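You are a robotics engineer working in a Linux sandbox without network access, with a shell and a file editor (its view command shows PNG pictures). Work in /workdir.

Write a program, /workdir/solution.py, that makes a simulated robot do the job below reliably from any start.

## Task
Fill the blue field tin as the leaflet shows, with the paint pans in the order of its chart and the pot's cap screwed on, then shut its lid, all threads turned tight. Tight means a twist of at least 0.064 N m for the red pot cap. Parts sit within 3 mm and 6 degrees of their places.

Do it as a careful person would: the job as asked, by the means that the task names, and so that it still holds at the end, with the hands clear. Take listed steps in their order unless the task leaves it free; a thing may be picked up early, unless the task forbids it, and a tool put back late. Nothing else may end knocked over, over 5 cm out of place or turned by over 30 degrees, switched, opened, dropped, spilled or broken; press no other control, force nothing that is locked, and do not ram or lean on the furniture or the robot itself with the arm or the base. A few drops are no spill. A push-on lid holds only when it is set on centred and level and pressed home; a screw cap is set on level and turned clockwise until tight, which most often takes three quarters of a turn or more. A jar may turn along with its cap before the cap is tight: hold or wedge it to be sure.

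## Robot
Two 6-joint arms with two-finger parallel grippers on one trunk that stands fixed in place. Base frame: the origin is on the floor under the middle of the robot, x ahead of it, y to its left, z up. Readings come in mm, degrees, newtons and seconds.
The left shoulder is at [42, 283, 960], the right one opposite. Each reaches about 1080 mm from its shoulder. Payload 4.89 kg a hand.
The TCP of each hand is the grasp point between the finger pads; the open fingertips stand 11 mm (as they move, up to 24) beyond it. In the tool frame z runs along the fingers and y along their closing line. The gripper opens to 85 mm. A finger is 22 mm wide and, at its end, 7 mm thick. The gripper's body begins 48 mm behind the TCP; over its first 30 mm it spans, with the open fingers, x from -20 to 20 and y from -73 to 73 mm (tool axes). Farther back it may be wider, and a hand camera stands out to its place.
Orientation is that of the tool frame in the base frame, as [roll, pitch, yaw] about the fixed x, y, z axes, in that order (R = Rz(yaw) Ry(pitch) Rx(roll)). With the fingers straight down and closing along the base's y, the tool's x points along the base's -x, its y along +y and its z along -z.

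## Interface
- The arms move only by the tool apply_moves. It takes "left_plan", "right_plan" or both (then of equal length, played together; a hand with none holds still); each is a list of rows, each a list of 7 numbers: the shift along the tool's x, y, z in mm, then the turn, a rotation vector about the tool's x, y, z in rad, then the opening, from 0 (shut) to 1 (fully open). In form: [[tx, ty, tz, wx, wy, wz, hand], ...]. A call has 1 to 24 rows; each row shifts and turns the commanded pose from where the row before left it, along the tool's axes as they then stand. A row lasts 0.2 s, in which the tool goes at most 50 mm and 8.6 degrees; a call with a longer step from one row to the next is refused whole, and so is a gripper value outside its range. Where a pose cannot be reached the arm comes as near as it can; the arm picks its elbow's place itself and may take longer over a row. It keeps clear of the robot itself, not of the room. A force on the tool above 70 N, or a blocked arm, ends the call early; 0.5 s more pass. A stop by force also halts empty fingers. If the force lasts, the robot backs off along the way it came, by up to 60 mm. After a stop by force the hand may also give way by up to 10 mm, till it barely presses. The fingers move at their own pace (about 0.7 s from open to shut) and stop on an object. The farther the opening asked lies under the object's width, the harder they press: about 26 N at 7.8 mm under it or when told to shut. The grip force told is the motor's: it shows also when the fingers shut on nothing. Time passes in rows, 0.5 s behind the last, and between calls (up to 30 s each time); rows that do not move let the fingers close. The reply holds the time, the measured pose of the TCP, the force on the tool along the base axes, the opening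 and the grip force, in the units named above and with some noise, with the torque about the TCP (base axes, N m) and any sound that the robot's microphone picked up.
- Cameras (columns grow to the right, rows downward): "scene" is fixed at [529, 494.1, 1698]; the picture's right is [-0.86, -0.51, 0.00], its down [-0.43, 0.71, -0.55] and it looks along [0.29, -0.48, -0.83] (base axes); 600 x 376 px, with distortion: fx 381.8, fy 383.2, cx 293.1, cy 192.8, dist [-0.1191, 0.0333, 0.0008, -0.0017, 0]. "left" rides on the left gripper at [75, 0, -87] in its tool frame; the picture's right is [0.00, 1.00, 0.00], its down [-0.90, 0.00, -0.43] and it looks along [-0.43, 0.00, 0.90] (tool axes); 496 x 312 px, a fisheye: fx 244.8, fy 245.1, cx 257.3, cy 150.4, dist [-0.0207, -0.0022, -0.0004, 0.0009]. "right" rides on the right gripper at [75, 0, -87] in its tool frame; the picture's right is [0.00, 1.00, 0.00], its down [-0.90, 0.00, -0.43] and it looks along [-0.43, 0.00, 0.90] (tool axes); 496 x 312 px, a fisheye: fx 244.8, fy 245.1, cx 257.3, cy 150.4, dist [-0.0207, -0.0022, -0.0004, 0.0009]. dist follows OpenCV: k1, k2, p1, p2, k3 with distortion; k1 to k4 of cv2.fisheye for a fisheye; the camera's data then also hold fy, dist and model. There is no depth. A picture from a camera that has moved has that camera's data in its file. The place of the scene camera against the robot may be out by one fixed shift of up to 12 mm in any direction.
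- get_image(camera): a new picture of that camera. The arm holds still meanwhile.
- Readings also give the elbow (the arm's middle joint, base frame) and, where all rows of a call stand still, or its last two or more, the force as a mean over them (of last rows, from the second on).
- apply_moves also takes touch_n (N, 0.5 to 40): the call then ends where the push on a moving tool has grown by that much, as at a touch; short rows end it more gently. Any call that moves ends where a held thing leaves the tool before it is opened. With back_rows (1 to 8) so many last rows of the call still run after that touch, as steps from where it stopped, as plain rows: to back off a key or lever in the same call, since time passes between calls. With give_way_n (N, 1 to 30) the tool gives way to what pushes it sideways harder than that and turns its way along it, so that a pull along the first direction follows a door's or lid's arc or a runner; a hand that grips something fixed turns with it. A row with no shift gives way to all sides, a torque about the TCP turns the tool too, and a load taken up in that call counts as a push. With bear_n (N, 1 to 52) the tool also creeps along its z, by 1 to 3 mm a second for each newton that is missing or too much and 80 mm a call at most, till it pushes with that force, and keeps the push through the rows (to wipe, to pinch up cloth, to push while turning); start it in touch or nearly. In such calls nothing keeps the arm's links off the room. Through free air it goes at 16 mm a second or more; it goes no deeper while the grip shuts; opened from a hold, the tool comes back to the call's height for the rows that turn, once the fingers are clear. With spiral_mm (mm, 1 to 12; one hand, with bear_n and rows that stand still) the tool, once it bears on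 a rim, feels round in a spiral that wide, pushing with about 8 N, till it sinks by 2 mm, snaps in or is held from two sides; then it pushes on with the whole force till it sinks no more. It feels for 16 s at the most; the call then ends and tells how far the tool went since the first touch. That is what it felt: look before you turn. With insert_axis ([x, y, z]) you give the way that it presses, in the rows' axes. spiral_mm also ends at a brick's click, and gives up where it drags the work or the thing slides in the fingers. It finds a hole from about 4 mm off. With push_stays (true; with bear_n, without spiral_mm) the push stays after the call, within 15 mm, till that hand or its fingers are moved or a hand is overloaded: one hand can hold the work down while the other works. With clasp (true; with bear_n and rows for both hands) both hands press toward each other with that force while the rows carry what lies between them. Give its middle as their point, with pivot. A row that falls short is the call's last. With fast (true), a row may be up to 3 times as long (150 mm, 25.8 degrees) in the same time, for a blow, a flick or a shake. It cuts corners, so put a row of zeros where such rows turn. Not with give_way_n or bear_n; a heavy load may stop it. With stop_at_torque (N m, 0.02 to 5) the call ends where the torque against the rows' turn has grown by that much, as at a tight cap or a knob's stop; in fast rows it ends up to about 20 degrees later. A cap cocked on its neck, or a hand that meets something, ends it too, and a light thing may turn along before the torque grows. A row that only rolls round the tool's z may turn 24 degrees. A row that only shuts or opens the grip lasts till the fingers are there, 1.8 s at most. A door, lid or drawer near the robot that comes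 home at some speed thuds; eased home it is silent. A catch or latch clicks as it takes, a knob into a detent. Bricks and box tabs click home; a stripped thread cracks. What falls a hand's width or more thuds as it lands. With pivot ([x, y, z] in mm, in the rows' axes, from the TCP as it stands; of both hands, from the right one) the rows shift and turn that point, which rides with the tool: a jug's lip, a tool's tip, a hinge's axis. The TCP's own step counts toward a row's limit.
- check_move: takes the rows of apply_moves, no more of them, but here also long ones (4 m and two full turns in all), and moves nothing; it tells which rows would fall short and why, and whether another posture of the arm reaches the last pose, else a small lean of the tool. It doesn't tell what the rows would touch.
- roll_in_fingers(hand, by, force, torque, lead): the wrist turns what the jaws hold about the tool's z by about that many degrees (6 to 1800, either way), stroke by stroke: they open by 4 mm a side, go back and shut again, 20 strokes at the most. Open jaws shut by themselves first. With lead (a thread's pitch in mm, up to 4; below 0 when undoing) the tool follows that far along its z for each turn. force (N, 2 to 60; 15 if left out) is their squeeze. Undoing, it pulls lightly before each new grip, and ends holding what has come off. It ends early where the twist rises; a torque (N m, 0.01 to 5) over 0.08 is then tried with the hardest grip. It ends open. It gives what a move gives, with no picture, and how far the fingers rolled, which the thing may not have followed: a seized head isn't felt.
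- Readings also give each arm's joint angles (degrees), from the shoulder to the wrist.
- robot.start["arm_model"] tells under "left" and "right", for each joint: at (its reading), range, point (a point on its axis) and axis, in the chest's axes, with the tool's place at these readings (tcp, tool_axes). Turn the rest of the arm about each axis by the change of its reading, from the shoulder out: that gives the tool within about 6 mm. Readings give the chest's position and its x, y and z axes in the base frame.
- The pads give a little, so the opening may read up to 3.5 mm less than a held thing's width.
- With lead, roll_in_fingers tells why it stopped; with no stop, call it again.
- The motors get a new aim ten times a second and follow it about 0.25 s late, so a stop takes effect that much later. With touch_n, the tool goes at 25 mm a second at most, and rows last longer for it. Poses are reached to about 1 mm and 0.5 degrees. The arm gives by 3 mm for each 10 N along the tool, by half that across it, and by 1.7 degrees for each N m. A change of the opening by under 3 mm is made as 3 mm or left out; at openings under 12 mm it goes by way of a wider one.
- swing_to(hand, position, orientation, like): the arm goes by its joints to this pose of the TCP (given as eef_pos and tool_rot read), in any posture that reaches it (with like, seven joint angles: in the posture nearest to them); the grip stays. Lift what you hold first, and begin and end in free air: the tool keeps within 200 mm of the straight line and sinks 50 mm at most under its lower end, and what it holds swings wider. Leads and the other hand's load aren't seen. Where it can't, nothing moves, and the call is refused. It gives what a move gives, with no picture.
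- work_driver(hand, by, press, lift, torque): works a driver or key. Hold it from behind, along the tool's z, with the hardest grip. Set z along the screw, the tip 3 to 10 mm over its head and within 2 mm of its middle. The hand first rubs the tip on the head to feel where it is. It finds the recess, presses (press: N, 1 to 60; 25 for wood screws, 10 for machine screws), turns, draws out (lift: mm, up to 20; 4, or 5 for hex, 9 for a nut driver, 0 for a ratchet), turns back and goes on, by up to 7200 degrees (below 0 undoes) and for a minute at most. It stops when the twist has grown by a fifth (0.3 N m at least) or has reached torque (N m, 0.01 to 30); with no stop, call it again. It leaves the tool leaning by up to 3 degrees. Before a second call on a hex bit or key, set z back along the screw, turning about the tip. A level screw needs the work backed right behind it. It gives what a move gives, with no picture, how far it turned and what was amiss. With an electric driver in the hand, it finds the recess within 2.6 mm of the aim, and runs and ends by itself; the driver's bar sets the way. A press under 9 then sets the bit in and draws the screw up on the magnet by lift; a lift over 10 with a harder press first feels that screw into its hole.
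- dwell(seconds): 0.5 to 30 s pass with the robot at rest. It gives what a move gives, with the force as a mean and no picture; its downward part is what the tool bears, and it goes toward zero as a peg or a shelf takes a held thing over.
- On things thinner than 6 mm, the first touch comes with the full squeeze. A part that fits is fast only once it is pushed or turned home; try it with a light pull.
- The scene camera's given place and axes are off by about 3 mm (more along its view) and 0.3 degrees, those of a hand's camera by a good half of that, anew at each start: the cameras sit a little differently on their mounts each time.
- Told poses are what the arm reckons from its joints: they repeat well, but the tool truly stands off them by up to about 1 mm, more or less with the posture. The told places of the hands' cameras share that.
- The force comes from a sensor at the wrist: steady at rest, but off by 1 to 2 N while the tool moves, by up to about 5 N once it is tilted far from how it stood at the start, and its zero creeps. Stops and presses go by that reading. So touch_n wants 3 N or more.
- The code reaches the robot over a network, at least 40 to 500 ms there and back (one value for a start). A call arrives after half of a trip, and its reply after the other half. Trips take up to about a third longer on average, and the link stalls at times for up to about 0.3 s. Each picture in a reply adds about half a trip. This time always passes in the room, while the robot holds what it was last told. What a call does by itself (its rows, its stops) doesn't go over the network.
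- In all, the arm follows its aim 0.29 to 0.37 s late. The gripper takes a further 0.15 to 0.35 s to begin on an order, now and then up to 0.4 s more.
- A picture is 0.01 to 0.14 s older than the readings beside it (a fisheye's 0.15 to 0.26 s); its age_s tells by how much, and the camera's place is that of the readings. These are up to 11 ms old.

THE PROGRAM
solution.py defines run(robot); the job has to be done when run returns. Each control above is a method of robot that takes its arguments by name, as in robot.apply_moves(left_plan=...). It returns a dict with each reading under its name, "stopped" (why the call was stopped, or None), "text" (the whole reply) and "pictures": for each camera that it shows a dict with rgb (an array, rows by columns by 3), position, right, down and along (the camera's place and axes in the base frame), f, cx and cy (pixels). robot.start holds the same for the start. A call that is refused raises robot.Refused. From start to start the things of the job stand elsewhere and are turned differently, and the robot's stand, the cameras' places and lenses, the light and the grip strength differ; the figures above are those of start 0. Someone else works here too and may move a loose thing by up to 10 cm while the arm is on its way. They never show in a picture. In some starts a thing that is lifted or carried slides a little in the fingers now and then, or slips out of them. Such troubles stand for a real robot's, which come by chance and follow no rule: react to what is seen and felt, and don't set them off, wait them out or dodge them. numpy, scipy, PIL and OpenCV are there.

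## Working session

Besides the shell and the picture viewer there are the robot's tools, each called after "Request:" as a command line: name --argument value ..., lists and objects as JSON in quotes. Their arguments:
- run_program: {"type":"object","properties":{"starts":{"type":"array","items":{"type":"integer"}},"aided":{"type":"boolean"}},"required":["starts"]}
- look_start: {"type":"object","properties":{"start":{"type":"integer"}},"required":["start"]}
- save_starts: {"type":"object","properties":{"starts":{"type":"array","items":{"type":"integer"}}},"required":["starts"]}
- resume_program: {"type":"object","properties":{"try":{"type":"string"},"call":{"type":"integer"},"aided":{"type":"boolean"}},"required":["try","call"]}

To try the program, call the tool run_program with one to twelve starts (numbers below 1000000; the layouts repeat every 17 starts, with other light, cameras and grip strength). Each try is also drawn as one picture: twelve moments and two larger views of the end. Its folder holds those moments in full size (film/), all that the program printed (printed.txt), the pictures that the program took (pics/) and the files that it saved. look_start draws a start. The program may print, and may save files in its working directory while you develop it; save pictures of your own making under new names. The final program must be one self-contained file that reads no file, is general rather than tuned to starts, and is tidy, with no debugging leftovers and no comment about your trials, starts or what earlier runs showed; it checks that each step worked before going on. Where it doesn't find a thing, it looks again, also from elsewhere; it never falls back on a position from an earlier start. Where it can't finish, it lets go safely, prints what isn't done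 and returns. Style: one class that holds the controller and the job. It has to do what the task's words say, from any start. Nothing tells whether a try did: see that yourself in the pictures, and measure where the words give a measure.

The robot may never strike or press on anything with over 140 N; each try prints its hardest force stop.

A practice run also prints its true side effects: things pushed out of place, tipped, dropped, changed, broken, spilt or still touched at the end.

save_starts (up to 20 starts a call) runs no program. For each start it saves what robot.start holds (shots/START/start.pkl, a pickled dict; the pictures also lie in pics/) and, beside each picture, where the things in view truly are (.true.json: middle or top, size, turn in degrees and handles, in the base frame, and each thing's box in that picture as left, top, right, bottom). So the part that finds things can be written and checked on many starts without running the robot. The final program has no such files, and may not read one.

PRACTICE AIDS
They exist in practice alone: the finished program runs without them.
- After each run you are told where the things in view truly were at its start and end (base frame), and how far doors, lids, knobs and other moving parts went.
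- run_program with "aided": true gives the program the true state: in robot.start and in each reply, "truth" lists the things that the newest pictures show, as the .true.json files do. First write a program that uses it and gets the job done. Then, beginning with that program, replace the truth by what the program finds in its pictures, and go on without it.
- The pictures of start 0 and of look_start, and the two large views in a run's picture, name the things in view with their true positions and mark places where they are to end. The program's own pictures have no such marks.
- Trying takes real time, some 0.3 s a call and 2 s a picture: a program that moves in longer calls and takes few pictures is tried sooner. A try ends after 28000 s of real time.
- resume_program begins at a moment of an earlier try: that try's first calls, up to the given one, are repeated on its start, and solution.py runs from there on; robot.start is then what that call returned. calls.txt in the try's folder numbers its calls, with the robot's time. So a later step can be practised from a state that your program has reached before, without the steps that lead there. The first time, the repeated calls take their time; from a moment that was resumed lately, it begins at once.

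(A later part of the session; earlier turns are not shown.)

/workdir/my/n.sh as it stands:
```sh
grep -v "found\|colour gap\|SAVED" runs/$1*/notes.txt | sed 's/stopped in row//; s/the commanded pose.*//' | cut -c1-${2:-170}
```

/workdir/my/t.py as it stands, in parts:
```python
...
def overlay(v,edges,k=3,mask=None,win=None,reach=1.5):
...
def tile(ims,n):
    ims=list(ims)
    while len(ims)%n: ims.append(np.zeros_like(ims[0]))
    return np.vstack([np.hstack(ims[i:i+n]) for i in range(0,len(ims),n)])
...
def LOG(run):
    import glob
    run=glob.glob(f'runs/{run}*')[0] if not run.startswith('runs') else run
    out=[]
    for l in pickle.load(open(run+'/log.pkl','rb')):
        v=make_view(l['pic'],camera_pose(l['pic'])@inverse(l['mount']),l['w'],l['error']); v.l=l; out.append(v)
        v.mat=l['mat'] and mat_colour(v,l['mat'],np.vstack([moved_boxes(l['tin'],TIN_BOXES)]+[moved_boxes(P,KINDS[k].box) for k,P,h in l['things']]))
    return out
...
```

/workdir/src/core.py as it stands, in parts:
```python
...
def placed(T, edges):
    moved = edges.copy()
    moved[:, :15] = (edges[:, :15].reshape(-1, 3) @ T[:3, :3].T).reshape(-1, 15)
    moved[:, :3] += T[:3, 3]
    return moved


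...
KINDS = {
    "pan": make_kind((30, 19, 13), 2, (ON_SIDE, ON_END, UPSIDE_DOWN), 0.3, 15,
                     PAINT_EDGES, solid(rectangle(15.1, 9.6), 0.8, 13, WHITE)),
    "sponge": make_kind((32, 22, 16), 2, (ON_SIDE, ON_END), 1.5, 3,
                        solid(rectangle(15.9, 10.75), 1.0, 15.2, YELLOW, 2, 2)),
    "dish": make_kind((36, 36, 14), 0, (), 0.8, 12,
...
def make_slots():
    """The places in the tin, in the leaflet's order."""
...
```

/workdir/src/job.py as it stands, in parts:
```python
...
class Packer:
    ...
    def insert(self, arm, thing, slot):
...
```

```bash
cd /workdir && ls runs/021_start39* && sh my/n.sh 021_start39 200 | tail -150
```

```text
calls.txt
film
film.png
log.pkl
notes.txt
pics
printed.txt
solution.py
state
 317   568 p84  tin 0.75 [ 0. -0.  0.]
 317   568 p84  check paint pan 7 0.86 [ 0.1 -0.3  1.2 -0.3 -0.5  0.4]
 318   572 p84  PLAN paint pan 8 right True 0.86 flat [ 0.   0.  -0.  87.6] [  0.   -0.    0.  -84.4] 44.00 [ 0.   0.  23.3]
 320   576 p85  close look 0.87 flat 0.01 [ 0.6 -0.2  0.  -0.   0.  -0.1]
 325   584 p85  gripped 30.00 20.00 [ 0.1  0.  -0.6  0.5  0.2  0.4]
 327   586 p86  held 0.67 [ 0.8  0.  -0.  -0.1 -1.8  0.5]
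 330   594 p87  held 0.66 [ 0.1 -0.  -0.2  0.  -0.4 -0.2]
 330   594 p87  tin 0.73 [-1.  -0.2  0.1]
 335   603 p87  pressed [0.2 0.1 0.4] [ 0.4  0.4 -0.4] [-0.9 -0.7 13.1] [-5. 11.  0.] -83.93
 341   611 p89  tin 0.79 [ 0.1 -0.1 -0. ]
 341   611 p89  check paint pan 8 0.85 [ 0.1 -0.2  0.7 -0.1 -0.3  0.3]
 342   615 p89  PLAN paint pan 9 left True 0.87 flat [ 0.  0. -0. 90.] [  0.   -0.    0.  -84.3] 44.00 [ 0.   0.  23.3]
 344   619 p90  close look 0.89 flat 0.00 [-0.2 -0.6  0.   0.   0.  -0.1]
 349   626 p90  gripped 30.00 20.00 [0.3 0.1 0.5 0.2 0.1 0.3]
 351   628 p91  held 0.78 [ 1.1  0.  -0.1 -0.  -1.2  0.2]
 353   634 p92  held 0.60 [ 0.  -0.  -0.1 -0.  -0.5  0.1]
 353   634 p92  tin 0.79 [ 1.2  0.5 -0. ]
 359   643 p92  pressed [ 0.2 -0.1  3.9] [ 0.1 -0.6 -0.4] [-3.5 -1.3  8.6] [-14.  14.  -3.] -84.07
 365   651 p94  tin 0.79 [ 0.1  0.3 -0.1]
 365   651 p94  check paint pan 9 0.79 [-0.1 -0.5  0.6 -2.7 -0.2 -0.1]
 366   656 p94  PLAN paint pan 10 right True 8.02 flat [-0.   0.   0.  29.3] [  0.   -0.    0.  -84.5] 44.00 [-10.    0.   23.3]
 368   660 p95  close look 0.93 flat 0.00 [-0.3 -0.1 -0.  -0.   0.   0.3]
 373   667 p95  gripped 30.00 20.00 [ 0.  -0.2 -1.2  0.2  0.2  0.1]
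 375   670 p96  held 0.84 [ 0.7  0.  -0.1 -0.1  0.8  0.4]
 377   674 p97  held 0.73 [-0.1 -0.  -0.  -0.1 -0.5  0.4]
 377   674 p97  tin 0.84 [-0.9 -0.3  0.1]
 383   684 p97  pressed [0.8 0.1 4.6] [0.9 0.2 3.1] [-5.  -2.  14.4] [-11.  -4.  -6.] -83.61
 390   693 p97  pressed [ 0.3 -0.3  4.9] [1.1 0.1 3.7] [-2.  -2.6 13.3] [ -8. -18. -10.] -83.61
 397   703 p97  pressed [ 0.2 -1.   4.6] [ 0.6 -0.5  4. ] [-1.1 -0.3 13.7] [ 0. -1. -6.] -83.61
 400   705 p98  held 0.70 [-0.  -0.  -0.1 -0.  -0.5  0.2]
 400   705 p98  tin 0.82 [-0.3 -0.   0.1]
 403   711 p98  pressed [-0.3 -0.8  5. ] [ 0.9 -0.4  3.8] [-0.1 -0.9 12.6] [ -2.   6. -18.] -83.32
 410   721 p98  pressed [2.2 0.7 4.7] [2.  1.  3.7] [-6.8 -3.5 14. ] [-11.  10. -16.] -83.32
 417   730 p98  pressed [1.2 0.2 4.6] [1.8 0.3 3.8] [-1.8 -1.  11.3] [  4. -14.  -3.] -83.32
 423   738 p100 tin 0.79 [0.5 0.2 0. ]
 423   738 p100 check paint pan 10 0.89 [ 0.3 -0.7  1.4 -0.5 -0.1  0.6]
 423   738 p100 PLAN paint pan 11 right True 0.49 flat [ -0.    0.    0.  -13.1] [  0.   -0.    0.  -84.3] 44.00 [ 0.   0.  23.3]
 425   742 p101 close look 0.94 flat 0.00 [ 0.6 -0.1 -0.  -0.  -0.  -0.4]
 430   748 p101 gripped 30.00 20.20 [-0.4  0.3 -0.6 -0.1 -0.2 -0.1]
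 432   750 p102 held 0.94 [-0.3  0.  -0.1  0.  -0.7 -0.2]
 434   753 p103 held 0.72 [-0.   0.  -0.2  0.  -0.6 -0.1]
 434   753 p103 tin 0.87 [-0.2 -0.   0.1]
 440   764 p103 pressed [ 0.7 -0.1  0.2] [ 0.8  0.3 -0.3] [-1.  -0.7 11.9] [-5.  5.  1.] -84.46
 446   775 p105 tin 0.71 [0.2 0.  0. ]
 446   775 p105 check paint pan 11 0.86 [-0.2  0.3  0.9  1.3 -0.3 -0.2]
 447   779 p105 PLAN paint pan 12 left True 5.58 flat [ -0.    0.    0.  -30.6] [  0.   -0.    0.  -84.2] 44.00 [10.   0.  25.3]
 449   783 p106 close look 0.82 flat 0.01 [-0.3 -0.5 -0.  -0.  -0.  -3.6]
 454   790 p106 gripped 30.00 20.10 [ 0.6  0.1  0.1 -0.4 -0.1 -0.3]
 456   792 p107 held 0.82 [-0.2  0.6 -0.2  0.   0.8  0.2]
 458   797 p108 held 0.74 [-0.1  0.2 -0.2  0.  -1.5 -0. ]
 458   797 p108 tin 0.85 [ 0.8  0.5 -0. ]
 464   807 p108 pressed [ 0.  -0.7  3.2] [ 0.1 -0.6 -0.1] [-2.8 -0.2 13.8] [16.  5.  3.] -84.07
 470   819 p110 tin 0.70 [-0.  -0.1  0.1]
 470   819 p110 check paint pan 12 0.84 [ 0.2 -0.2  1.1  1.3 -0.6  0.3]
 470   819 p110 PLAN sponge left True 0.74 flat [  0.   0.  -0. -64.] [  0.   -0.    0.  -84.1] 46.00 [ 0.   0.  21.9]
 472   825 p111 close look 0.96 flat 0.00 [ 0.5 -0.4 -0.  -0.   0.  -0.9]
 476   830 p111 gripped 28.00 6.80 [ 0.3 -0.1 -0.  -0.   0.  -0.3]
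 478   832 p112 held 0.86 [-0.8  0.   0.2  0.   0.6 -0. ]
 480   836 p113 held 0.98 [ 0.1  0.  -0.2  0.  12.2 -0. ]
 480   836 p113 tin 0.57 [ 0.1 -0.1 -0.2]
 480   836 p113 SETBACK the sponge does not go in as it is held
 491   855 p114 tin 0.80 [0.1 0.4 0.1]
 497   863 p117 PLAN sponge left True 0.43 flat [ 0.   0.  -0.  -0.4] [  0.   -0.    0.  -84.3] 46.00 [ 0.   0.  21.9]
 499   870 p118 close look 0.96 flat 0.00 [-0.1  0.6  0.  -0.   0.   0.4]
 503   875 p118 gripped 28.00 7.20 [-0.3  0.2  0.1  0.2  0.1 -0.3]
 505   877 p119 held 0.95 [ 0.1  0.   0.1 -0.   0.2  0.3]
 507   881 p120 held 0.85 [-0.1  0.   0.2 -0.   0.4  0.2]
 507   881 p120 tin 0.57 [ 0.  -0.4 -0. ]
 511   888 p120 pressed [ 0.5 -1.2  0.9] [ 0.2 -1.1 -1.2] [-0.6  0.5  4.4] [-1. -2.  0.] -83.78
 517   896 p122 tin 0.76 [-0.3  0.1  0. ]
 517   896 p122 check sponge 0.90 [-0.6 -0.3  2.2 -0.4 10.9 -0.2]
 521   908 p124 close look 0.91  4.96 [ 0.7 -0.2 -1.6 -0.9 -6.1 -0.3]
 521   908 p124 PLAN sponge left True 12.29  [  1.8  -4.6   0.  -84.7] [  0.   -0.    0.  -84.3] 36.00 [ 0.   0.  21.9]
 523   912 p125 close look 0.93  2.83 [ 0.1 -0.  -0.1 -0.8 -2.9  0.7]
 527   917 p125 gripped 28.00 7.00 [ 0.1 -0.1  0.2 -0.   0.1  0.3]
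 529   919 p126 held 0.97 [-3.7  0.   3.7  0.  -0.4 -0.2]
 531   921 p127 held 0.99 [ 0.1  0.  -0.1  0.  -0.1 -0.2]
 531   921 p127 tin 0.56 [ 0.1 -0.1 -0.1]
 537   931 p127 pressed [-0.8 -0.9  0.5] [-1.  -0.7  0.5] [ 0.5 -1.9  4.1] [-2. -4.  2.] -84.79
 543   938 p129 tin 0.75 [-0.2  0.3  0. ]
 543   938 p129 check sponge 0.83 [ 1.   0.3  1.1 -3.3 -0.1  0.1]
 543   938 p129 PLAN dish left True 3.43 flat [ 0.  -0.   0.  -1.4] [  0.   -0.    0.  -84.4] 50.00 [ 0.   0.  22.2]
 545   943 p130 close look 0.94 flat 0.00 [ 0.4  0.3 -0.  -0.   0.  -0.7]
 549   949 p130 gripped 36.00 19.90 [-0.1  0.2  0.2 -0.1  0.1  0.3]
 551   951 p131 held 0.85 [-0.4  0.7  0.2  0.  -0.6  0. ]
 553   956 p132 held 0.69 [-0.1  0.1  0.1  0.  -0.4  0. ]
 553   956 p132 tin 0.54 [-0.2  0.1  0.3]
 559   966 p132 pressed [-0.1 -0.5  2.9] [ 0.  -1.2 -1.8] [-5.1  0.8 11.1] [14. 15.  0.] 95.94
 565   975 p134 tin 0.72 [ 0.5 -0.1 -0.1]
 565   975 p134 check dish 0.81 [ 0.8 -0.2 -0.1  0.2  2.1 -0.7]
 566   980 p134 PLAN pot right True 2.47 flat [-0.   0.   0.   9.5] [  0.   -0.    0.  -84.2] 46.00 [ 0.   0.  19.9]
 568   983 p135 close look 0.82 flat 0.00 [ 0.3  0.  -0.  -0.   0.   0.8]
 572   989 p135 gripped 32.10 19.70 [ 0.1 -0.2 -0.3  0.1 -0.3  0.2]
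 574   991 p136 held 0.88 [-0.4  0.2  0.2 -0.   0.5  0.3]
 576   995 p137 held 0.81 [-0.  -0.  -0.1 -0.1 -0.2  0.1]
 576   995 p137 tin 0.82 [-1.4 -0.2  0. ]
 582  1006 p137 pressed [0.6 0.1 2. ] [ 0.7  0.2 -0.7] [-0.7 -0.8 15.1] [ 1. 12.  5.] -83.76
 589  1018 p139 tin 0.73 [ 0.6  0.1 -0. ]
 589  1018 p139 check pot 0.87 [ 0.4  0.2 -0.2 -0.1 -0.6  0.3]
 589  1018 p139 PLAN cap right True 0.04 flat [-0.  -0.   0.  -0.9] [ 0.  -0.   0.   5.8] 42.00 [ 0.   0.  21.7]
 591  1023 p140 close look 0.96 flat 0.00 [ 0.5 -0.5 -0.   0.  -0.  -0.4]
 593  1026 p140 SETBACK the right hand did not get through:  5 (right hand): the force on the tool changed by as much as was asked; 
 596  1031 p141 tin 0.89 [-0.2 -0.1 -0.1]
 602  1038 p144 PLAN cap right True 0.03 flat [-0.  -0.   0.   0.4] [ 0.  -0.   0.   5.7] 42.00 [ 0.   0.  21.7]
 604  1041 p145 close look 0.95 flat 0.00 [-0.2  0.  -0.   0.  -0.  -0.1]
 609  1048 p145 gripped 28.00 19.80 [ 0.1  0.6  0.2 -0.2  0.3  0. ]
 611  1049 p146 held 0.94 [-0.   0.2  0.1 -0.   0.6  0. ]
 613  1052 p147 held 0.95 [ 0.1  0.1 -0.  -0.  -0.6  0. ]
 613  1052 p147 tin 0.78 [-0.3  0.2  0.1]
 617  1060 p147 pressed [-0.1  0.3  0.1] [ 0.3  0.4 -0.1] [-0.9 -0.1  5.7] [-6.  0. -1.] 5.81
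 618  1064 p147 stroke [ 38.  -83.3  51.5] -79.70 [1.2 0.3 7.8] [ 12. -17.   9.]
 623  1083 p147 stroke [ 39.4 -83.9  46.9] -79.90 [-3.8 -4.   7.3] [-5. 11.  6.]
 629  1099 p147 stroke [ 38.3 -83.7  47.5] -79.90 [0.6 0.3 6.5] [ 5. -1.  3.]
 634      REPLY right joints allow a turn about the tool's z of: [120.0, -230.0] |  18 (right hand): the torque grew by the amount asked; 
 634  1116 p147 stiff [ 38.8 -83.6  47. ] -37.20 [12. -4.  5.]
 635  1118 p147 step -40.20 [-1.2 -0.7  7.8] [3. 9. 9.] 4.00
 636  1120 p147 step -43.10 [-2.3 -0.7  8.8] [ 2. -2.  9.] 4.00
 637  1122 p147 step -46.20 [-1.5  0.2  6.8] [-11.   5.   8.] 4.00
 638  1123 p147 step -48.80 [-2.4 -0.7  8.6] [ 1.  1. 16.] 4.00
 644  1134 p149 tin 0.74 [0.8 0.3 0.2]
 644  1134 p149 check cap 0.97 [-0.1  0.  -0.7 -0.7  1.7 -0.1]
 649  1144 p151 tin 0.78 [ 0.1 -0.2 -0.1]
 649  1144 p151 check paint pan 1 0.73 [ 0.2  0.1  1.   2.8 -1.1 -0.4]
 649  1144 p151 check paint pan 2 0.85 [-0.3 -0.1  0.6  2.5 -0.6 -0.1]
 649  1144 p151 check paint pan 3 0.88 [-0.3  0.1  0.6  1.2  0.1 -0.2]
 649  1144 p151 check paint pan 4 0.87 [-0.3 -0.4  0.4  0.7  0.2  0.2]
 649  1144 p151 check paint pan 5 0.84 [-0.3 -0.4  0.5 -0.3  0.3 -0.1]
 649  1144 p151 check paint pan 6 0.83 [ 0.2 -0.2  0.6 -0.6 -0.  -0.2]
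 649  1144 p151 check paint pan 7 0.80 [ 0.  -0.2  1.   1.4 -1.   0.3]
 649  1144 p151 check paint pan 8 0.87 [ 0.2  0.   0.7  2.4 -0.2  0.3]
 649  1144 p151 check paint pan 9 0.81 [-0.1 -0.2  0.4  1.3 -0.1  0. ]
 649  1144 p151 check paint pan 10 0.87 [ 0.4 -0.2  0.6  0.5 -0.4  0.4]
 649  1144 p151 check paint pan 11 0.87 [-0.1 -0.3  0.3 -0.5 -0.2 -0.2]
 649  1144 p151 check paint pan 12 0.85 [ 0.2 -0.6  0.7 -0.  -0.5  0.1]
 649  1144 p151 check sponge 0.84 [ 0.8 -0.5  0.7 -2.1 -0.1 -0.4]
 649  1144 p151 check dish 0.84 [0.9 0.1 0.1 0.7 0.7 0.1]
 649  1144 p151 check pot 0.68 [ 0.1 -0.1  1.2 -1.3 -3.4 -1.4]
 649  1144 p151 check cap 0.92 [-0.1 -0.2 -0.3 -0.7  0.4 -0.4]
 650  1149 p151 PLAN brush left True 1.75 flat [  0.1  -0.    0.  -89.8] [  0.   -0.    0.  -84.1] 25.00 [ 0.   0.  21.4]
 652  1153 p152 close look 0.84 flat 0.81 [ 0.1  0.2  0.4 -0.  -0.7 -0.1]
 656  1158 p152 gripped 10.80 19.10 [ 0.3 -0.4 -0.1  0.1 -0.1  0.1]
 658  1160 p153 held 0.78 [-1.5  0.7 -0.  -0.   0.1  0.1]
 660  1165 p154 held 0.84 [-0.1  0.2  0.  -0.   0.1 -0.1]
 660  1165 p154 tin 0.79 [ 0.9  0.8 -0.1]
 666  1175 p154 pressed [-0.1 -0.2 -0.2] [ 0.1 -0.3 -0.5] [-1.9  1.2  6.1] [-9.  1. -2.] -84.11
 672  1183 p156 tin 0.77 [ 0.4 -0.5  0. ]
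 672  1183 p156 check brush 0.83 [ 1.5  0.6  0.2  0.  -0.8  0.1]
 674  1187 p157 tin 0.76 [-0.3  0.1  0.1]
 679      REPLY left joints allow a turn about the tool's z of: [280.0, -60.0] | heard: thud
 683  1223 p157 lid True -0.00
```

```bash
cd /workdir && cat runs/021_start39/printed.txt | tail -30; ls runs/021_start39/film; tail -5 runs/021_start39/calls.txt
```

```text
Trying again: the paint pan 1 does not go in as it is held.
Trying again: the left hand did not get through: stopped in row 5 (left hand): the force on the tool changed by as much as was asked; the commanded pose now lies on the row's line, as far along as the tool got.
Trying again: the right hand did not get through: stopped in row 5 (right hand): the force on the tool changed by as much as was asked; the commanded pose now lies on the row's line, as far along as the tool got.
Trying again: the sponge does not go in as it is held.
Trying again: the right hand did not get through: stopped in row 5 (right hand): the force on the tool changed by as much as was asked; the commanded pose now lies on the row's line, as far along as the tool got.
real 2060 s, 686 calls, 158 pictures
00_0s.png
01_40s.png
02_82s.png
03_132s.png
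04_191s.png
05_270s.png
06_442s.png
07_609s.png
08_797s.png
09_936s.png
10_1099s.png
11_1230s.png
682 1220.8 s apply_moves
683 1223.1 s apply_moves
684 1224.5 s apply_moves
685 1228.7 s apply_moves
686 1230.1 s apply_moves
```

View /workdir/runs/021_start39/film.png

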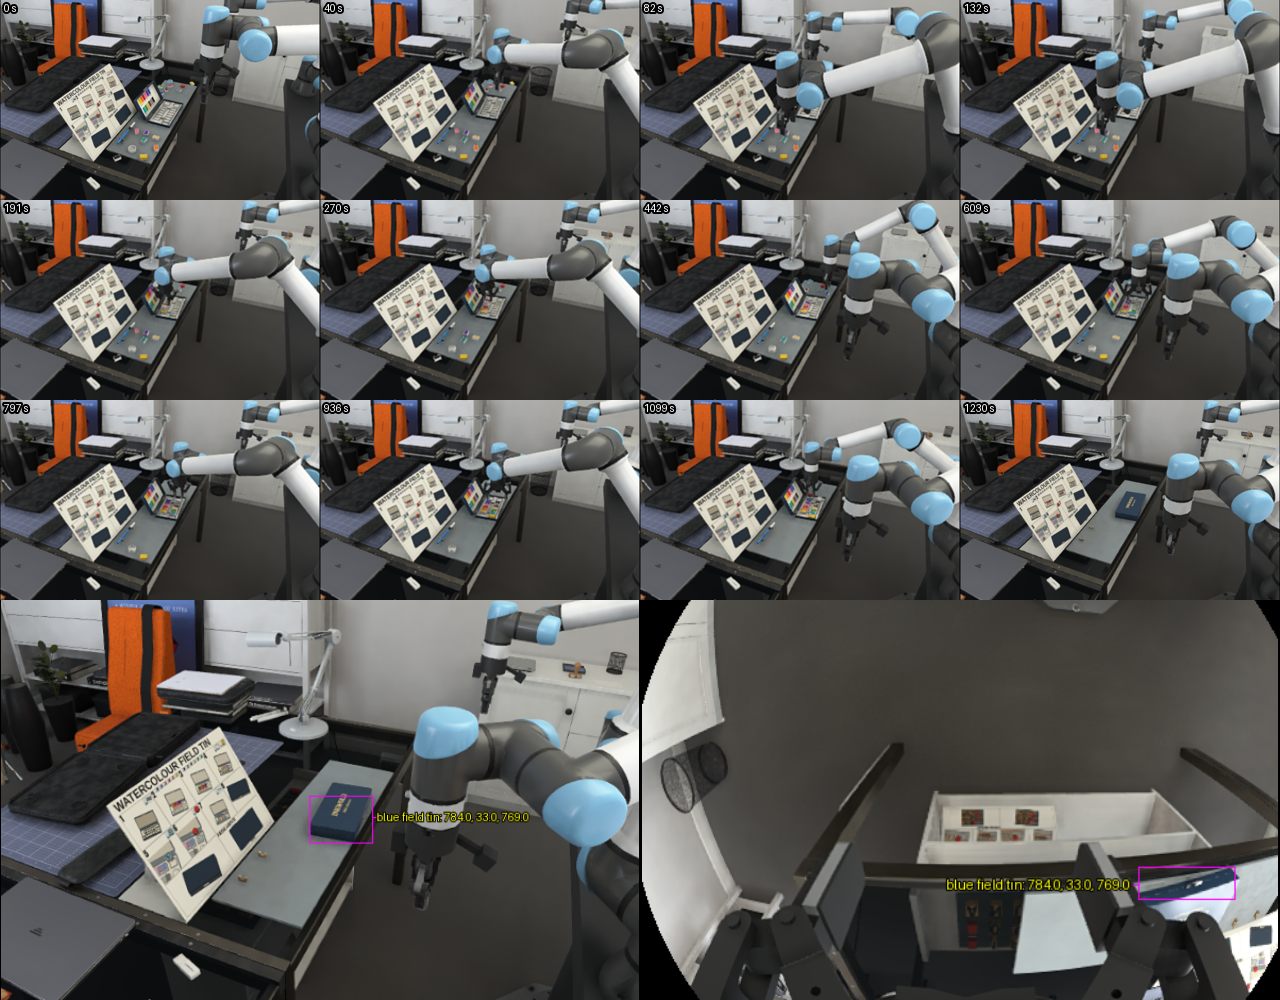

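```bash
cd /workdir && sh my/n.sh 021_start39 170 | head -120
```

```text
   4     7 p0   search tin 0.87
   6    10 p1   tin 0.92 [ 1.1  0.3 -0.2]
   8    13 p2   tin 0.16 [-1.4 -1.4 -0.6]
  10    17 p3   search tin 0.82
  12    19 p4   tin 0.87 [ 0.3 -1.   0. ]
  14    23 p5   tin 0.81 [-0.2  1.8  0. ]
  16    27 p6   tin 0.79 [ 0.7 -1.6 -0. ]
  18    30 p7   tin 0.77 [-1.6 -0.8 -0.2]
  21    38 p7   calibrated [781.   31.3 759.    0.   -0.    5.8] [ 1.4  0.5 -1.2  0.1 -0.1 -0. ] 0.79
  23    40 p8   tin 0.85 [-0.3  0.1  0.1]
  32    54 p12  tin 0.90 [-1.  -2.5 -0. ]
  34    57 p13  tin 0.75 [2.  1.9 0. ]
  36    61 p14  tin 0.83 [-1.3 -1.6 -0. ]
  38    64 p15  tin 0.87 [-2.1  1.9 -0. ]
  41    73 p15  calibrated [780.2  31.  757.6   0.   -0.    5.8] [ 0.1  1.6  4.  -0.1 -0.1  0.1] 0.80
  43    76 p16  tin 0.90 [-0.1 -0.1 -0. ]
  53   100 p21  tin 0.70 [-0.  -0.2  0.2]
  53   100 p21  PLAN paint pan 1 right True 3.65 flat [ 0.  -0.   0.  44.9] [  0.    0.   -0.  -84.1] 44.00 [-10.    0.   23.3]
  55   103 p22  close look 0.91 flat 0.00 [ 0.1 -0.4 -0.   0.   0.  -0.8]
  59   109 p22  gripped 30.00 19.80 [ 0.  -0.3  0.1 -0.1  0.3  0. ]
  61   111 p23  held 0.92 [ 1.1 -0.   0.2  0.   1.1 -0.2]
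  61   111 p23  SETBACK the paint pan 1 does not go in as it is held
  71   128 p24  tin 0.91 [ 0.2  0.7 -0.1]
  77   134 p27  PLAN paint pan 1 right True 4.93 flat [-0.   0.   0.   1.5] [  0.    0.   -0.  -84.2] 44.00 [-8.   0.  23.3]
  79   141 p28  close look 0.92 flat 0.00 [-0.5 -0.3 -0.   0.  -0.  -1.6]
  84   149 p28  gripped 30.00 19.40 [-0.4 -0.2 -0.5 -0.3  0.1  0. ]
  86   151 p29  held 0.76 [-0.1  0.  -0.2  0.  -0.2 -0.2]
  88   154 p30  held 0.68 [-0.2  0.  -0.1 -0.  -0.9  0. ]
  88   154 p30  tin 0.62 [ 0.8 -0.9 -0.5]
  93   163 p30  pressed [0.3 0.4 3.7] [-0.8  0.8 -1. ] [-1.2 -1.7 13.5] [-5. 18.  5.] -84.88
  99   171 p32  tin 0.74 [-0.8  0.6  0.4]
  99   171 p32  check paint pan 1 0.82 [-0.1  0.   0.2  0.2  0.   0.1]
 100   175 p32  PLAN paint pan 2 left True 0.56 flat [ 0.  -0.   0.  28.6] [  0.   -0.    0.  -84.3] 44.00 [ 0.   0.  23.3]
 102   177 p33  close look 0.83 flat 0.01 [-0.  -0.5 -0.   0.  -0.  -0.2]
 107   185 p33  gripped 30.00 20.10 [-0.6  0.1 -0.1  0.4  0.1  0. ]
 109   186 p34  held 0.92 [ 0.4 -0.  -0.1  0.  -0.8 -0. ]
 111   191 p35  held 0.72 [ 0.   0.  -0.2  0.  -0.1 -0. ]
 111   191 p35  tin 0.58 [ 0.9 -0.3  0. ]
 116   200 p35  pressed [-0.9 -0.3  2.7] [-0.4 -0.1  0.1] [-2.9 -0.4 15.6] [ 3.  6. -1.] -84.28
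 122   208 p37  tin 0.74 [ 0.2  0.5 -0. ]
 122   208 p37  check paint pan 2 0.79 [-0.2 -0.3  0.6 -0.3  0.2 -0.1]
 123   212 p37  PLAN paint pan 3 right True 0.59 flat [  0.    0.   -0.  -32.9] [  0.   -0.    0.  -84.3] 44.00 [ 0.   0.  23.3]
 125   216 p38  close look 0.91 flat 0.00 [-0.6 -0.2  0.  -0.  -0.  -0.3]
 130   224 p38  gripped 30.00 20.10 [ 0.4 -0.3 -0.1 -0.  -0.4 -0.1]
 132   225 p39  held 0.94 [ 0.7 -0.  -0.2 -0.   0.3  0. ]
 134   229 p40  held 0.70 [ 0.1 -0.  -0.2 -0.  -0.3  0.1]
 134   229 p40  tin 0.73 [-1.2 -0.2 -0. ]
 140   239 p40  pressed [0.4 0.2 0.6] [0.9 0.5 0.4] [-1.5 -0.8 13.3] [-15.  14.   0.] -84.13
 146   247 p42  tin 0.78 [0.4 0.2 0.1]
 146   247 p42  check paint pan 3 0.90 [-0.2 -0.1  0.6 -1.2 -0.1  0.3]
 147   252 p42  PLAN paint pan 4 left True 0.56 flat [-0.  0.  0. 27.] [  0.   -0.    0.  -84.2] 44.00 [ 0.   0.  23.3]
 149   256 p43  close look 0.89 flat 0.00 [-0.1  0.5 -0.  -0.   0.   0.9]
 154   262 p43  gripped 30.00 20.10 [ 0.1  0.5  0.7  0.4 -0.3 -0.1]
 156   264 p44  held 0.93 [ 0.7 -0.  -0.1  0.   1.  -0.3]
 158   270 p45  held 0.71 [-0.1  0.  -0.2 -0.  -1.1 -0. ]
 158   270 p45  tin 0.71 [ 0.4  0.2 -0.1]
 164   280 p45  pressed [ 0.3 -0.3  2.9] [ 0.  -0.6  0. ] [-1.3 -0.3 12.9] [-2. 22. -2.] -84.47
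 170   288 p47  tin 0.77 [ 0.4 -0.1 -0.1]
 170   288 p47  check paint pan 4 0.83 [-0.3 -0.4  0.7 -1.8  0.2  0.2]
 170   288 p47  PLAN paint pan 5 left True 2.75 flat [ 0.   0.  -0.   8.2] [  0.   -0.    0.  -84.3] 44.00 [ 0.   0.  25.3]
 172   292 p48  close look 0.89 flat 0.00 [ 0.3  0.2 -0.  -0.   0.   0.4]
 174   296 p48  SETBACK the left hand did not get through:  5 (left hand): the force on the tool changed by as much as was asked; 
 177   301 p49  tin 0.86 [0.3 0.5 0.2]
 183   308 p52  PLAN paint pan 5 left True 2.77 flat [-0.  0.  0.  8.] [  0.   -0.    0.  -84.1] 44.00 [ 0.   0.  25.3]
 185   317 p53  close look 0.86 flat 0.00 [ 0.4  0.2  0.  -0.   0.   0.6]
 190   324 p53  gripped 30.00 19.80 [-0.1  0.4  0.7  0.   0.1 -0.1]
 192   326 p54  held 0.92 [-0.5  0.  -0.2  0.  -0.5 -0.1]
 194   331 p55  held 0.69 [ 0.1 -0.  -0.2 -0.  -0.1  0.1]
 194   331 p55  tin 0.75 [-0.3 -0.5 -0.1]
 200   341 p55  pressed [ 0.2 -0.6  3.3] [ 0.  -0.5 -0.5] [-2.5 -1.1 14.6] [8. 4. 3.] -84.21
 207   354 p57  tin 0.68 [ 0.1 -0.3  0.3]
 207   354 p57  check paint pan 5 0.81 [-0.1  0.   0.8  1.1 -0.8  0.1]
 208   359 p57  PLAN paint pan 6 right False 15.50 flat [ 29.1   7.1  -0.  103.7] [-0.  0.  0. -0.] 44.00 [-4.1  0.  25.3]
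 210   379 p58  close look 0.66 flat 0.00 [-0.3  0.9 -0.  -0.  -0.  -0.7]
 212   382 p58  SETBACK the right hand did not get through:  5 (right hand): the force on the tool changed by as much as was asked; 
 215   390 p59  tin 0.87 [-0.9  0.2 -0.1]
 221   397 p62  PLAN paint pan 6 right False 15.30 flat [ 29.1   7.2  -0.  103.8] [-0.  0.  0. -0.] 44.00 [-4.1  0.  25.3]
 223   419 p63  close look 0.54 flat 0.00 [-0.3  0.6 -0.  -0.  -0.  -1.5]
 226   424 p63  gripped 30.00 20.30 [-0.  -0.3 -0.4 -0.1 -0.2  0. ]
 228   426 p64  held 0.53 [ 1.3 -0.  -0.   0.   1.  -0. ]
 242   448 p67  PLAN paint pan 6 right True 3.42 flat [ 0.   0.  -0.   0.3] [  0.   -0.    0.  -84.1] 44.00 [10.   0.  23.3]
 244   453 p68  close look 0.91 flat 0.00 [ 0.  -0.4 -0.  -0.   0.  -0.3]
 249   460 p68  gripped 30.00 19.90 [ 0.1 -0.4  0.5 -0.2 -0.1  0.3]
 251   462 p69  held 0.94 [ 0.2  0.2 -0.4  0.  -0.8  0.1]
 253   465 p70  held 0.75 [-0.   0.  -0.2  0.  -0.8 -0. ]
 253   465 p70  tin 0.81 [-0.2 -0.4  0.1]
 259   476 p70  pressed [-0.1  0.5  0.7] [0.2 0.7 0.3] [-1.2 -0.5 13.1] [-3.  5. -1.] -83.94
 266   488 p72  tin 0.69 [ 0.2 -0.1 -0.1]
 266   488 p72  check paint pan 6 0.87 [ 0.3 -0.1  0.4 -0.2 -0.2 -0.2]
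 267   493 p72  PLAN paint pan 7 left True 3.45 flat [ 0.   0.  -0.  -5.6] [  0.   -0.    0.  -84.1] 44.00 [-10.    0.   23.3]
 269   496 p73  close look 0.88 flat 0.00 [-0.3 -0.3 -0.  -0.   0.   0.5]
 274   503 p73  gripped 30.00 19.80 [-0.3  0.6 -0.6  0.2 -0.  -0.1]
 276   505 p74  held 0.89 [ 0.4  0.  -0.1  0.  -0.7 -0. ]
 278   508 p75  held 0.70 [-0.5 -0.   0.1 -0.  -1.7  0.1]
 278   508 p75  tin 0.59 [ 1.2  0.6 -0.3]
 284   518 p75  pressed [-0.2  0.2  4.2] [ 0.1 -1.7  0.1] [-1.1 -2.9 13.3] [-19.  -1.   0.] -84.36
 290   526 p77  tin 0.76 [-0.3 -0.   0.1]
 290   526 p77  check paint pan 7 0.84 [-0.1  0.4  2.1 -7.6  0.1  0.3]
 294   537 p79  close look 0.81  8.43 [-0.3  0.2 -0.4 -0.8 -0.6  0. ]
 294   537 p79  PLAN paint pan 7 left True 10.38  [  8.3   1.4  -0.  -84. ] [  0.   -0.    0.  -84.3] 44.00 [-10.    0.   23.3]
 296   540 p80  close look 0.77  8.06 [ 0.1  0.  -0.1  0.4 -0.2  0. ]
 301   547 p80  gripped 30.00 19.70 [ 0.2 -0.1 -0.1  0.4 -0.2 -0.3]
 303   548 p81  held 0.45 [-1.1 -0.  -0.1 -0.1 -1.5  0.5]
 305   550 p82  held 0.47 [-0.1 -0.   0.  -0.1  0.1  0.5]
 305   550 p82  tin 0.61 [ 0.6  0.2 -0.1]
 311   560 p82  pressed [ 0.3 -0.1  4. ] [-0.1 -1.1 -1.8] [-6.1 -1.  16.6] [-12.   8. -10.] -83.53
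 317   568 p84  tin 0.75 [ 0. -0.  0.]
 317   568 p84  check paint pan 7 0.86 [ 0.1 -0.3  1.2 -0.3 -0.5  0.4]
 318   572 p84  PLAN paint pan 8 right True 0.86 flat [ 0.   0.  -0.  87.6] [  0.   -0.    0.  -84.4] 44.00 [ 0.   0.  23.3]
 320   576 p85  close look 0.87 flat 0.01 [ 0.6 -0.2  0.  -0.   0.  -0.1]
 325   584 p85  gripped 30.00 20.00 [ 0.1  0.  -0.6  0.5  0.2  0.4]
 327   586 p86  held 0.67 [ 0.8  0.  -0.  -0.1 -1.8  0.5]
 330   594 p87  held 0.66 [ 0.1 -0.  -0.2  0.  -0.4 -0.2]
 330   594 p87  tin 0.73 [-1.  -0.2  0.1]
 335   603 p87  pressed [0.2 0.1 0.4] [ 0.4  0.4 -0.4] [-0.9 -0.7 13.1] [-5. 11.  0.] -83.93
 341   611 p89  tin 0.79 [ 0.1 -0.1 -0. ]
 341   611 p89  check paint pan 8 0.85 [ 0.1 -0.2  0.7 -0.1 -0.3  0.3]
 342   615 p89  PLAN paint pan 9 left True 0.87 flat [ 0.  0. -0. 90.] [  0.   -0.    0.  -84.3] 44.00 [ 0.   0.  23.3]
 344   619 p90  close look 0.89 flat 0.00 [-0.2 -0.6  0.   0.   0.  -0.1]
 349   626 p90  gripped 30.00 20.00 [0.3 0.1 0.5 0.2 0.1 0.3]
```

```bash
cd /workdir && for s in 35 36 44; do echo == $s; sh my/n.sh 021_start$s 150 | awk '/PLAN sponge/{f=1} f' | head -42; done
```

```text
== 35
 408   753 p96  PLAN sponge left True 0.72 flat [ -0.   0.   0. -54.] [ 0.  -0.   0.  89.5] 46.00 [ 0.   0.  21.9]
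 410   759 p97  close look 0.81 flat 0.00 [-0.4 -0.7  0.   0.  -0.  -0.2]
 412   762 p97  SETBACK the left hand did not get through:  5 (left hand): the force on the tool changed by as much as was asked; 
 415   769 p98  tin 0.90 [-0.1 -0.7  0.1]
 421   777 p101 PLAN sponge left True 0.72 flat [ -0.    0.    0.  -54.4] [ 0.  -0.   0.  89.6] 46.00 [ 0.   0.  21.9]
 423   784 p102 close look 0.89 flat 0.00 [-0.4 -0.7 -0.   0.  -0.   0.2]
 427   790 p102 gripped 28.40 6.40 [ 0.3  0.1 -0.4 -0.5 -0.  -0.1]
 429   792 p103 held 0.90 [-1.4  0.  -0.2  0.  -0.3 -0.1]
 431   798 p104 held 0.96 [-0.1  0.  -0.1  0.  -0.1 -0.1]
 431   798 p104 tin 0.83 [-0.   0.5 -0.1]
 437   809 p104 pressed [ 0.1 -0.3  0.2] [ 0.4 -0.4 -0.1] [0.  0.3 2. ] [-1.  8.  0.] 89.30
 443   821 p106 tin 0.84 [-0.  -0.2  0.1]
 443   821 p106 check sponge 0.85 [  0.9  -0.3   2.9   0.  -13.4   0.2]
 447   834 p108 close look 0.80  8.64 [-0.8  0.7 -1.5 -0.   4.8  1.5]
 447   834 p108 PLAN sponge left True 11.59  [ -0.1  -8.6   0.  -88.7] [ 0.  -0.   0.  89.6] 40.00 [ 0.   0.  21.9]
 449   838 p109 close look 0.88  3.72 [-0.5 -0.2 -0.5  0.   4.9 -1.3]
 449   838 p109 PLAN sponge left True 8.56  [-0.2 -3.7  0.  90. ] [ 0.  -0.   0.  89.6] 36.00 [ 0.   0.  23.9]
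 452   846 p110 close look 0.89  0.82 [ 0.  -0.1 -0.2 -0.6  3.4 -0.7]
 456   853 p110 gripped 28.10 6.70 [-0.  -0.1  0.3 -0.1  0.   0. ]
 458   854 p111 held 0.97 [ 0.1  0.  -0.  -0.1 -0.   0.3]
 460   856 p112 held 0.98 [ 0.   0.   0.  -0.   0.   0.1]
 460   856 p112 tin 0.84 [ 0.1 -0.1 -0.2]
 464   865 p112 pressed [ 0.1 -0.3  0.4] [ 0.4 -0.4  0.2] [-0.7  0.1  3.1] [ 1. -3.  0.] 89.83
 470   877 p114 tin 0.85 [ 0.1 -0.2  0.1]
 470   877 p114 check sponge 0.78 [  0.8  -0.3   3.4   1.  -12.6   0.4]
 474   890 p116 close look 0.83  7.47 [-0.9  0.3 -2.6  0.   5.2  0.4]
 474   890 p116 PLAN sponge left True 11.62  [  1.   -7.4   0.  -89.7] [ 0.  -0.   0.  89.5] 40.00 [ 0.   0.  23.9]
 476   894 p117 close look 0.89  3.28 [-0.5 -0.1 -0.4 -0.3  4.2 -0.3]
 480   900 p117 gripped 28.40 6.70 [-0.1  0.2 -0.9 -0.1 -0.1  0. ]
 482   902 p118 held 0.87 [-2.7  0.  -0.   0.1 -0.1 -0.6]
 484   904 p119 held 0.94 [-0.2  0.   0.1  0.1  0.  -0.4]
 484   904 p119 tin 0.60 [ 0.1 -0.4  0. ]
 490   915 p119 pressed [-0.2 -1.   2.2] [-0.  -0.7  2.2] [-0.2 -1.7  4.9] [-1.  3.  1.] -91.51
 497   926 p119 pressed [-0.9 -1.8  1. ] [-0.6 -2.  -0.8] [-0.8  0.3  3.4] [ 4. -8. -1.] -91.51
 503   935 p121 tin 0.84 [-0.1  0.7 -0.1]
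 503   935 p121 check sponge 0.88 [ -0.1  -0.5   1.6 -11.4   0.6  -0.6]
 507   947 p123 close look 0.94  11.60 [ 0.1  0.1 -0.7 -0.2 -0.5  0.3]
 507   947 p123 PLAN sponge left True 9.34  [11.6 -0.3  0.  89.1] [ 0.  -0.   0.  89.4] 36.00 [ 0.   0.  23.9]
 509   954 p124 close look 0.87  7.89 [-0.1  0.5 -0.8  3.7  0.1 -0.1]
 514   962 p124 gripped 28.40 6.20 [ 0.2  0.5 -0.3  0.1  0.4  0. ]
 516   964 p125 held 0.99 [-0.7 -0.   0.1 -0.   0.   0.2]
 518   966 p126 held 0.98 [-0.1  0.   0.1 -0.   0.1  0.1]
== 36
 421   728 p106 PLAN sponge left True 3.93 flat [  0.    0.   -0.  -23.9] [ -0.   -0.    0.  -89.9] 46.00 [ 0.   0.  23.9]
 423   734 p107 close look 0.65 flat 0.00 [-1.  -0.4  0.  -0.  -0.  -4. ]
 425   737 p107 SETBACK the left hand did not get through:  5 (left hand): the force on the tool changed by as much as was asked; 
 428   743 p108 tin 0.78 [-0.7 -0.2 -0.1]
 434   750 p111 PLAN sponge left True 3.94 flat [  0.    0.   -0.  -24.5] [ -0.  -0.   0. -90.] 46.00 [ 0.   0.  23.9]
 436   757 p112 close look 0.68 flat 0.00 [-0.  -0.1  0.  -0.   0.  -1.9]
 441   764 p112 gripped 28.10 6.50 [ 0.6 -0.2  0.1 -0.3 -0.3  0.3]
 443   765 p113 held 0.82 [-0.1  0.  -0.2  0.  -0.2 -0.1]
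 445   770 p114 held 0.94 [-0.5  0.   0.2 -0.   0.2 -0. ]
 445   770 p114 tin 0.80 [ 1.2 -0.1  0.1]
 451   779 p114 pressed [-0.3 -0.3  3.3] [0.1 0.7 2.3] [0.1 1.2 3.6] [0. 0. 2.] 89.94
 457   788 p114 pressed [ 0.1  1.7 -0.1] [ 0.3  1.6 -0.2] [-0.6  0.4  4.1] [1. 5. 1.] 89.94
 463   799 p116 tin 0.77 [-0.6  0.2 -0.1]
 463   799 p116 check sponge 0.86 [  0.6  -0.1   3.2   2.  -13.4   0. ]
 467   812 p118 close look 0.77  7.09 [-1.   0.2 -1.9  0.1  6.6  1.9]
 467   812 p118 PLAN sponge left True 10.72  [  2.   -6.8   0.  -87.9] [-0. -0.  0. 90.] 36.00 [ 0.   0.  23.9]
 469   815 p119 close look 0.91  2.40 [-0.2 -0.1 -0.3 -0.   5.2 -1.6]
 469   815 p119 PLAN sponge left True 7.16  [  1.8  -1.6   0.  -89.4] [-0. -0.  0. 90.] 36.00 [ 0.   0.  21.9]
 471   817 p120 close look 0.92  2.01 [ 0.1  0.  -0.   0.1  2.2 -0.3]
 475   823 p120 gripped 28.40 6.30 [ 0.1 -0.   0.1 -0.1  0.3 -0.1]
 477   824 p121 held 0.96 [-1.8 -0.   0.1  0.   0.2  0. ]
 479   826 p122 held 0.97 [-0.1 -0.   0.1  0.   0.3  0. ]
 479   826 p122 tin 0.63 [ 0.4 -0.4 -0.2]
 483   834 p122 pressed [ 0.6 -0.5  0.7] [ 0.5 -0.4  0.6] [-0.4  0.1  3.8] [5. 3. 1.] -90.24
 489   841 p124 tin 0.77 [-0.3  0.4  0. ]
 489   841 p124 check sponge 0.84 [-0.6  0.1  2.4 -1.2 11.7  0.4]
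 493   853 p126 close look 0.88  5.10 [ 0.2 -0.5 -1.5 -0.3 -6.9 -1. ]
 493   853 p126 PLAN sponge left True 11.37  [ 1.5 -4.9  0.  89.2] [ 0.  -0.   0.  89.8] 36.00 [ 0.   0.  21.9]
 495   860 p127 close look 0.92  1.78 [ 0.   0.1 -0.4  0.2 -3.8  0.4]
 499   866 p127 gripped 28.40 7.10 [-0.7 -0.3 -0.5 -0.3  0.4  0.1]
 501   867 p128 held 0.95 [-4.2 -0.   3.7 -0.  -0.5  0.2]
 503   869 p129 held 0.96 [-0.  -0.  -0.1 -0.  -0.1  0.2]
 503   869 p129 tin 0.81 [ 1.4  0.1 -0.1]
 507   877 p129 pressed [0.6 0.  0.7] [ 0.5 -0.5  0.6] [-0.2  0.5  4.1] [-4.  7.  0.] 90.03
 513   888 p131 tin 0.76 [-0.3  0.  -0.2]
 513   888 p131 check sponge 0.95 [  0.   -2.5   2.9 -14.7  -0.1   0.2]
 517   899 p133 close look 0.93  15.13 [ 0.  -0.2 -0.3 -0.4 -0.2 -0.1]
 517   899 p133 PLAN sponge left True 6.70  [-5.1 -0.3  0.  89.7] [10.  -0.1  0.  89.5] 46.00 [-0.3  0.  23.9]
 519   906 p134 close look 0.90  14.25 [ 0.3  0.1 -0.1  0.9  1.2  0.2]
 524   912 p134 gripped 28.40 6.70 [ 0.2  0.3 -1.9 -0.  -0.   0.3]
 526   914 p135 held 0.92 [-1.   0.   0.2  0.   4.3 -0.2]
 528   916 p136 held 0.98 [-0.  -0.   0.1  0.   1.8 -0.2]
== 44
 345   589 p88  PLAN sponge left True 0.61 flat [  0.   -0.    0.  -31.5] [ 0.  -0.   0.  89.8] 46.00 [ 0.   0.  21.9]
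 347   594 p89  close look 0.97 flat 0.00 [-0.3 -1.  -0.  -0.   0.  -0.4]
 352   601 p89  gripped 28.30 6.10 [-0.5  0.7 -0.2  0.2  0.1  0.1]
 354   603 p90  held 0.96 [-0.6 -0.   0.1 -0.   0.2  0. ]
 356   608 p91  held 0.94 [-0.2  0.   0.2 -0.   0.6  0.1]
 356   608 p91  tin 0.85 [ 0.5 -0.6  0.2]
 361   617 p91  pressed [ 0.3 -0.  -0.1] [ 0.4 -0.1 -0.2] [-0.1  0.5  1.9] [-7.  2.  1.] 90.07
 367   628 p93  tin 0.84 [-0.6 -0.2 -0.1]
 367   628 p93  check sponge 0.90 [  0.8   0.2   2.6   0.7 -11.9  -0.1]
 371   640 p95  close look 0.74  8.57 [-0.3  0.4 -1.7  0.1  3.4  1.8]
 371   640 p95  PLAN sponge left True 11.62  [  0.7  -8.5   0.  -88.3] [-0. -0.  0. 90.] 40.00 [ 0.   0.  23.9]
 373   643 p96  close look 0.86  4.01 [-0.6 -0.3 -0.5 -0.3  4.6 -0.8]
 378   650 p96  gripped 28.30 6.10 [ 0.3  0.4 -0.3  0.   0.1 -0.2]
 380   652 p97  held 0.86 [-1.1  0.  -0.1  0.1 -0.1 -0.5]
 382   654 p98  held 0.89 [-0.  -0.   0.1  0.   0.2 -0.2]
 382   654 p98  tin 0.62 [ 0.1 -0.3 -0.1]
 387   663 p98  pressed [ 0.2 -0.5 -0.2] [ 0.4 -0.5 -0.5] [0.4 0.4 2.4] [3. 3. 0.] -90.77
 393   670 p100 tin 0.85 [0.1 0.5 0. ]
 393   670 p100 check sponge 0.87 [-0.7 -0.2  2.9 -0.3 12.2 -0.2]
 397   683 p102 close look 0.80  7.18 [ 0.7 -0.3 -1.5  0.3 -5.1  1.8]
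 397   683 p102 PLAN sponge left True 9.65  [ -0.1  -7.2   0.  -88.5] [-0.  -0.   0.  89.9] 36.00 [ 0.   0.  23.9]
 399   686 p103 close look 0.85  4.37 [ 0.2  0.  -0.3 -0.6 -2.8 -0.4]
 404   693 p103 gripped 28.90 6.20 [ 0.6  0.1  0.6  0.1 -0.2 -0.1]
 406   694 p104 held 0.75 [-1.3  0.  -0.   0.1 -0.  -0.5]
 408   696 p105 held 0.80 [-0.1 -0.   0.1  0.1  0.2 -0.5]
 408   696 p105 tin 0.65 [-0.  -0.8  0. ]
 412   704 p105 pressed [-0.5 -0.  -0.6] [-0.2  0.1 -0.7] [-0.8 -0.1  2. ] [ 0. -6. -1.] -91.01
 418   711 p107 tin 0.85 [-0.1  0.7  0. ]
 418   711 p107 check sponge 0.88 [-0.6 -0.3  2.6 -0.8 13.2 -0.7]
 422   724 p109 close look 0.80  8.38 [ 0.5  0.1 -1.3  0.1 -4.9  0.5]
 422   724 p109 PLAN sponge left True 12.04  [ 0.7 -8.4  0.  89.8] [-0.  -0.   0.  89.9] 36.00 [ 0.   0.  23.9]
 424   730 p110 close look 0.89  4.00 [ 0.1  0.2 -0.5  0.9 -4.3 -2.2]
 429   737 p110 gripped 28.90 5.80 [ 0.6  0.1 -0.5 -0.  -0.1  0. ]
 431   739 p111 held 0.83 [ 0.7 -0.   0.1 -0.1  0.1  0.7]
 433   741 p112 held 0.90 [-0.   0.   0.1 -0.1  0.1  0.5]
 433   741 p112 tin 0.88 [ 0.6 -0.1  0. ]
 439   751 p112 pressed [ 0.1 -0.2 -0.5] [ 0.2 -0.2 -0.5] [-0.3  0.7  2. ] [-6.  0.  1.] 91.08
 445   762 p114 tin 0.85 [-0.6  0.2 -0.1]
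 445   762 p114 check sponge 0.89 [  0.9   0.    2.8   0.3 -12.2  -0. ]
 449   774 p116 close look 0.73  8.89 [-0.4  0.3 -1.3 -0.2  3.3  2.3]
 449   774 p116 PLAN sponge left True 11.50  [ -0.   -8.9   0.  -87.9] [-0.  -0.   0.  89.9] 40.00 [ 0.   0.  21.9]
 451   777 p117 close look 0.81  4.41 [-0.5 -0.2 -0.5  0.1  4.5 -1.2]
```

```bash
cd /workdir && cat > my/s1.py <<'EOF'
import sys; sys.path.insert(0,'my')
from t import *
ims=[]
for run,ids in (('021_start35',[105,106,120,121]),('021_start44',[92,93]),('021_start36',[130,131])):
    L=LOG(run)
    for i in ids:
        v=L[i]; l=v.l; G=l['tin']@make_slots()[12].pose
        tr=[t for t in l['truth'] or [] if 'sponge' in t['name']]
        print(run,i,tr and tr[0])
        ims.append(overlay(v,placed(G,KINDS['sponge'].edges),4,win=(G[:3,3],45)))
cv2.imwrite('pics/s1.png',tile(ims,4))
EOF
python my/s1.py
```

```text
021_start35 105 {'name': 'small wiping sponge', 'centre': [761.0, 98.0, 770.0], 'size': [22.0, 32.0, 16.0], 'yaw': 90.0, 'tilt': 0, 'foot_top_z': [762.0, 778.0]}
021_start35 106 {'name': 'small wiping sponge', 'centre': [761.0, 98.0, 770.0], 'size': [22.0, 32.0, 16.0], 'yaw': 90.0, 'tilt': 0, 'foot_top_z': [762.0, 778.0]}
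021_start35 120 {'name': 'small wiping sponge', 'centre': [761.0, 98.0, 770.0], 'size': [22.0, 32.0, 16.0], 'yaw': 89.0, 'tilt': 0, 'foot_top_z': [762.0, 778.0]}
021_start35 121 {'name': 'small wiping sponge', 'centre': [761.0, 98.0, 770.0], 'size': [22.0, 32.0, 16.0], 'yaw': 89.0, 'tilt': 0, 'foot_top_z': [762.0, 778.0]}
021_start44 92 {'name': 'small wiping sponge', 'centre': [710.0, -6.0, 770.0], 'size': [22.0, 32.0, 16.0], 'yaw': -90.0, 'tilt': 0, 'foot_top_z': [762.0, 778.0]}
021_start44 93 {'name': 'small wiping sponge', 'centre': [710.0, -6.0, 770.0], 'size': [22.0, 32.0, 16.0], 'yaw': -90.0, 'tilt': 0, 'foot_top_z': [762.0, 778.0]}
021_start36 130 {'name': 'small wiping sponge', 'centre': [712.0, 42.0, 772.0], 'size': [22.0, 32.0, 16.0], 'yaw': -90.0, 'tilt': 15, 'foot_top_z': [762.0, 783.0]}
021_start36 131 {'name': 'small wiping sponge', 'centre': [712.0, 42.0, 772.0], 'size': [22.0, 32.0, 16.0], 'yaw': -90.0, 'tilt': 15, 'foot_top_z': [762.0, 783.0]}
```

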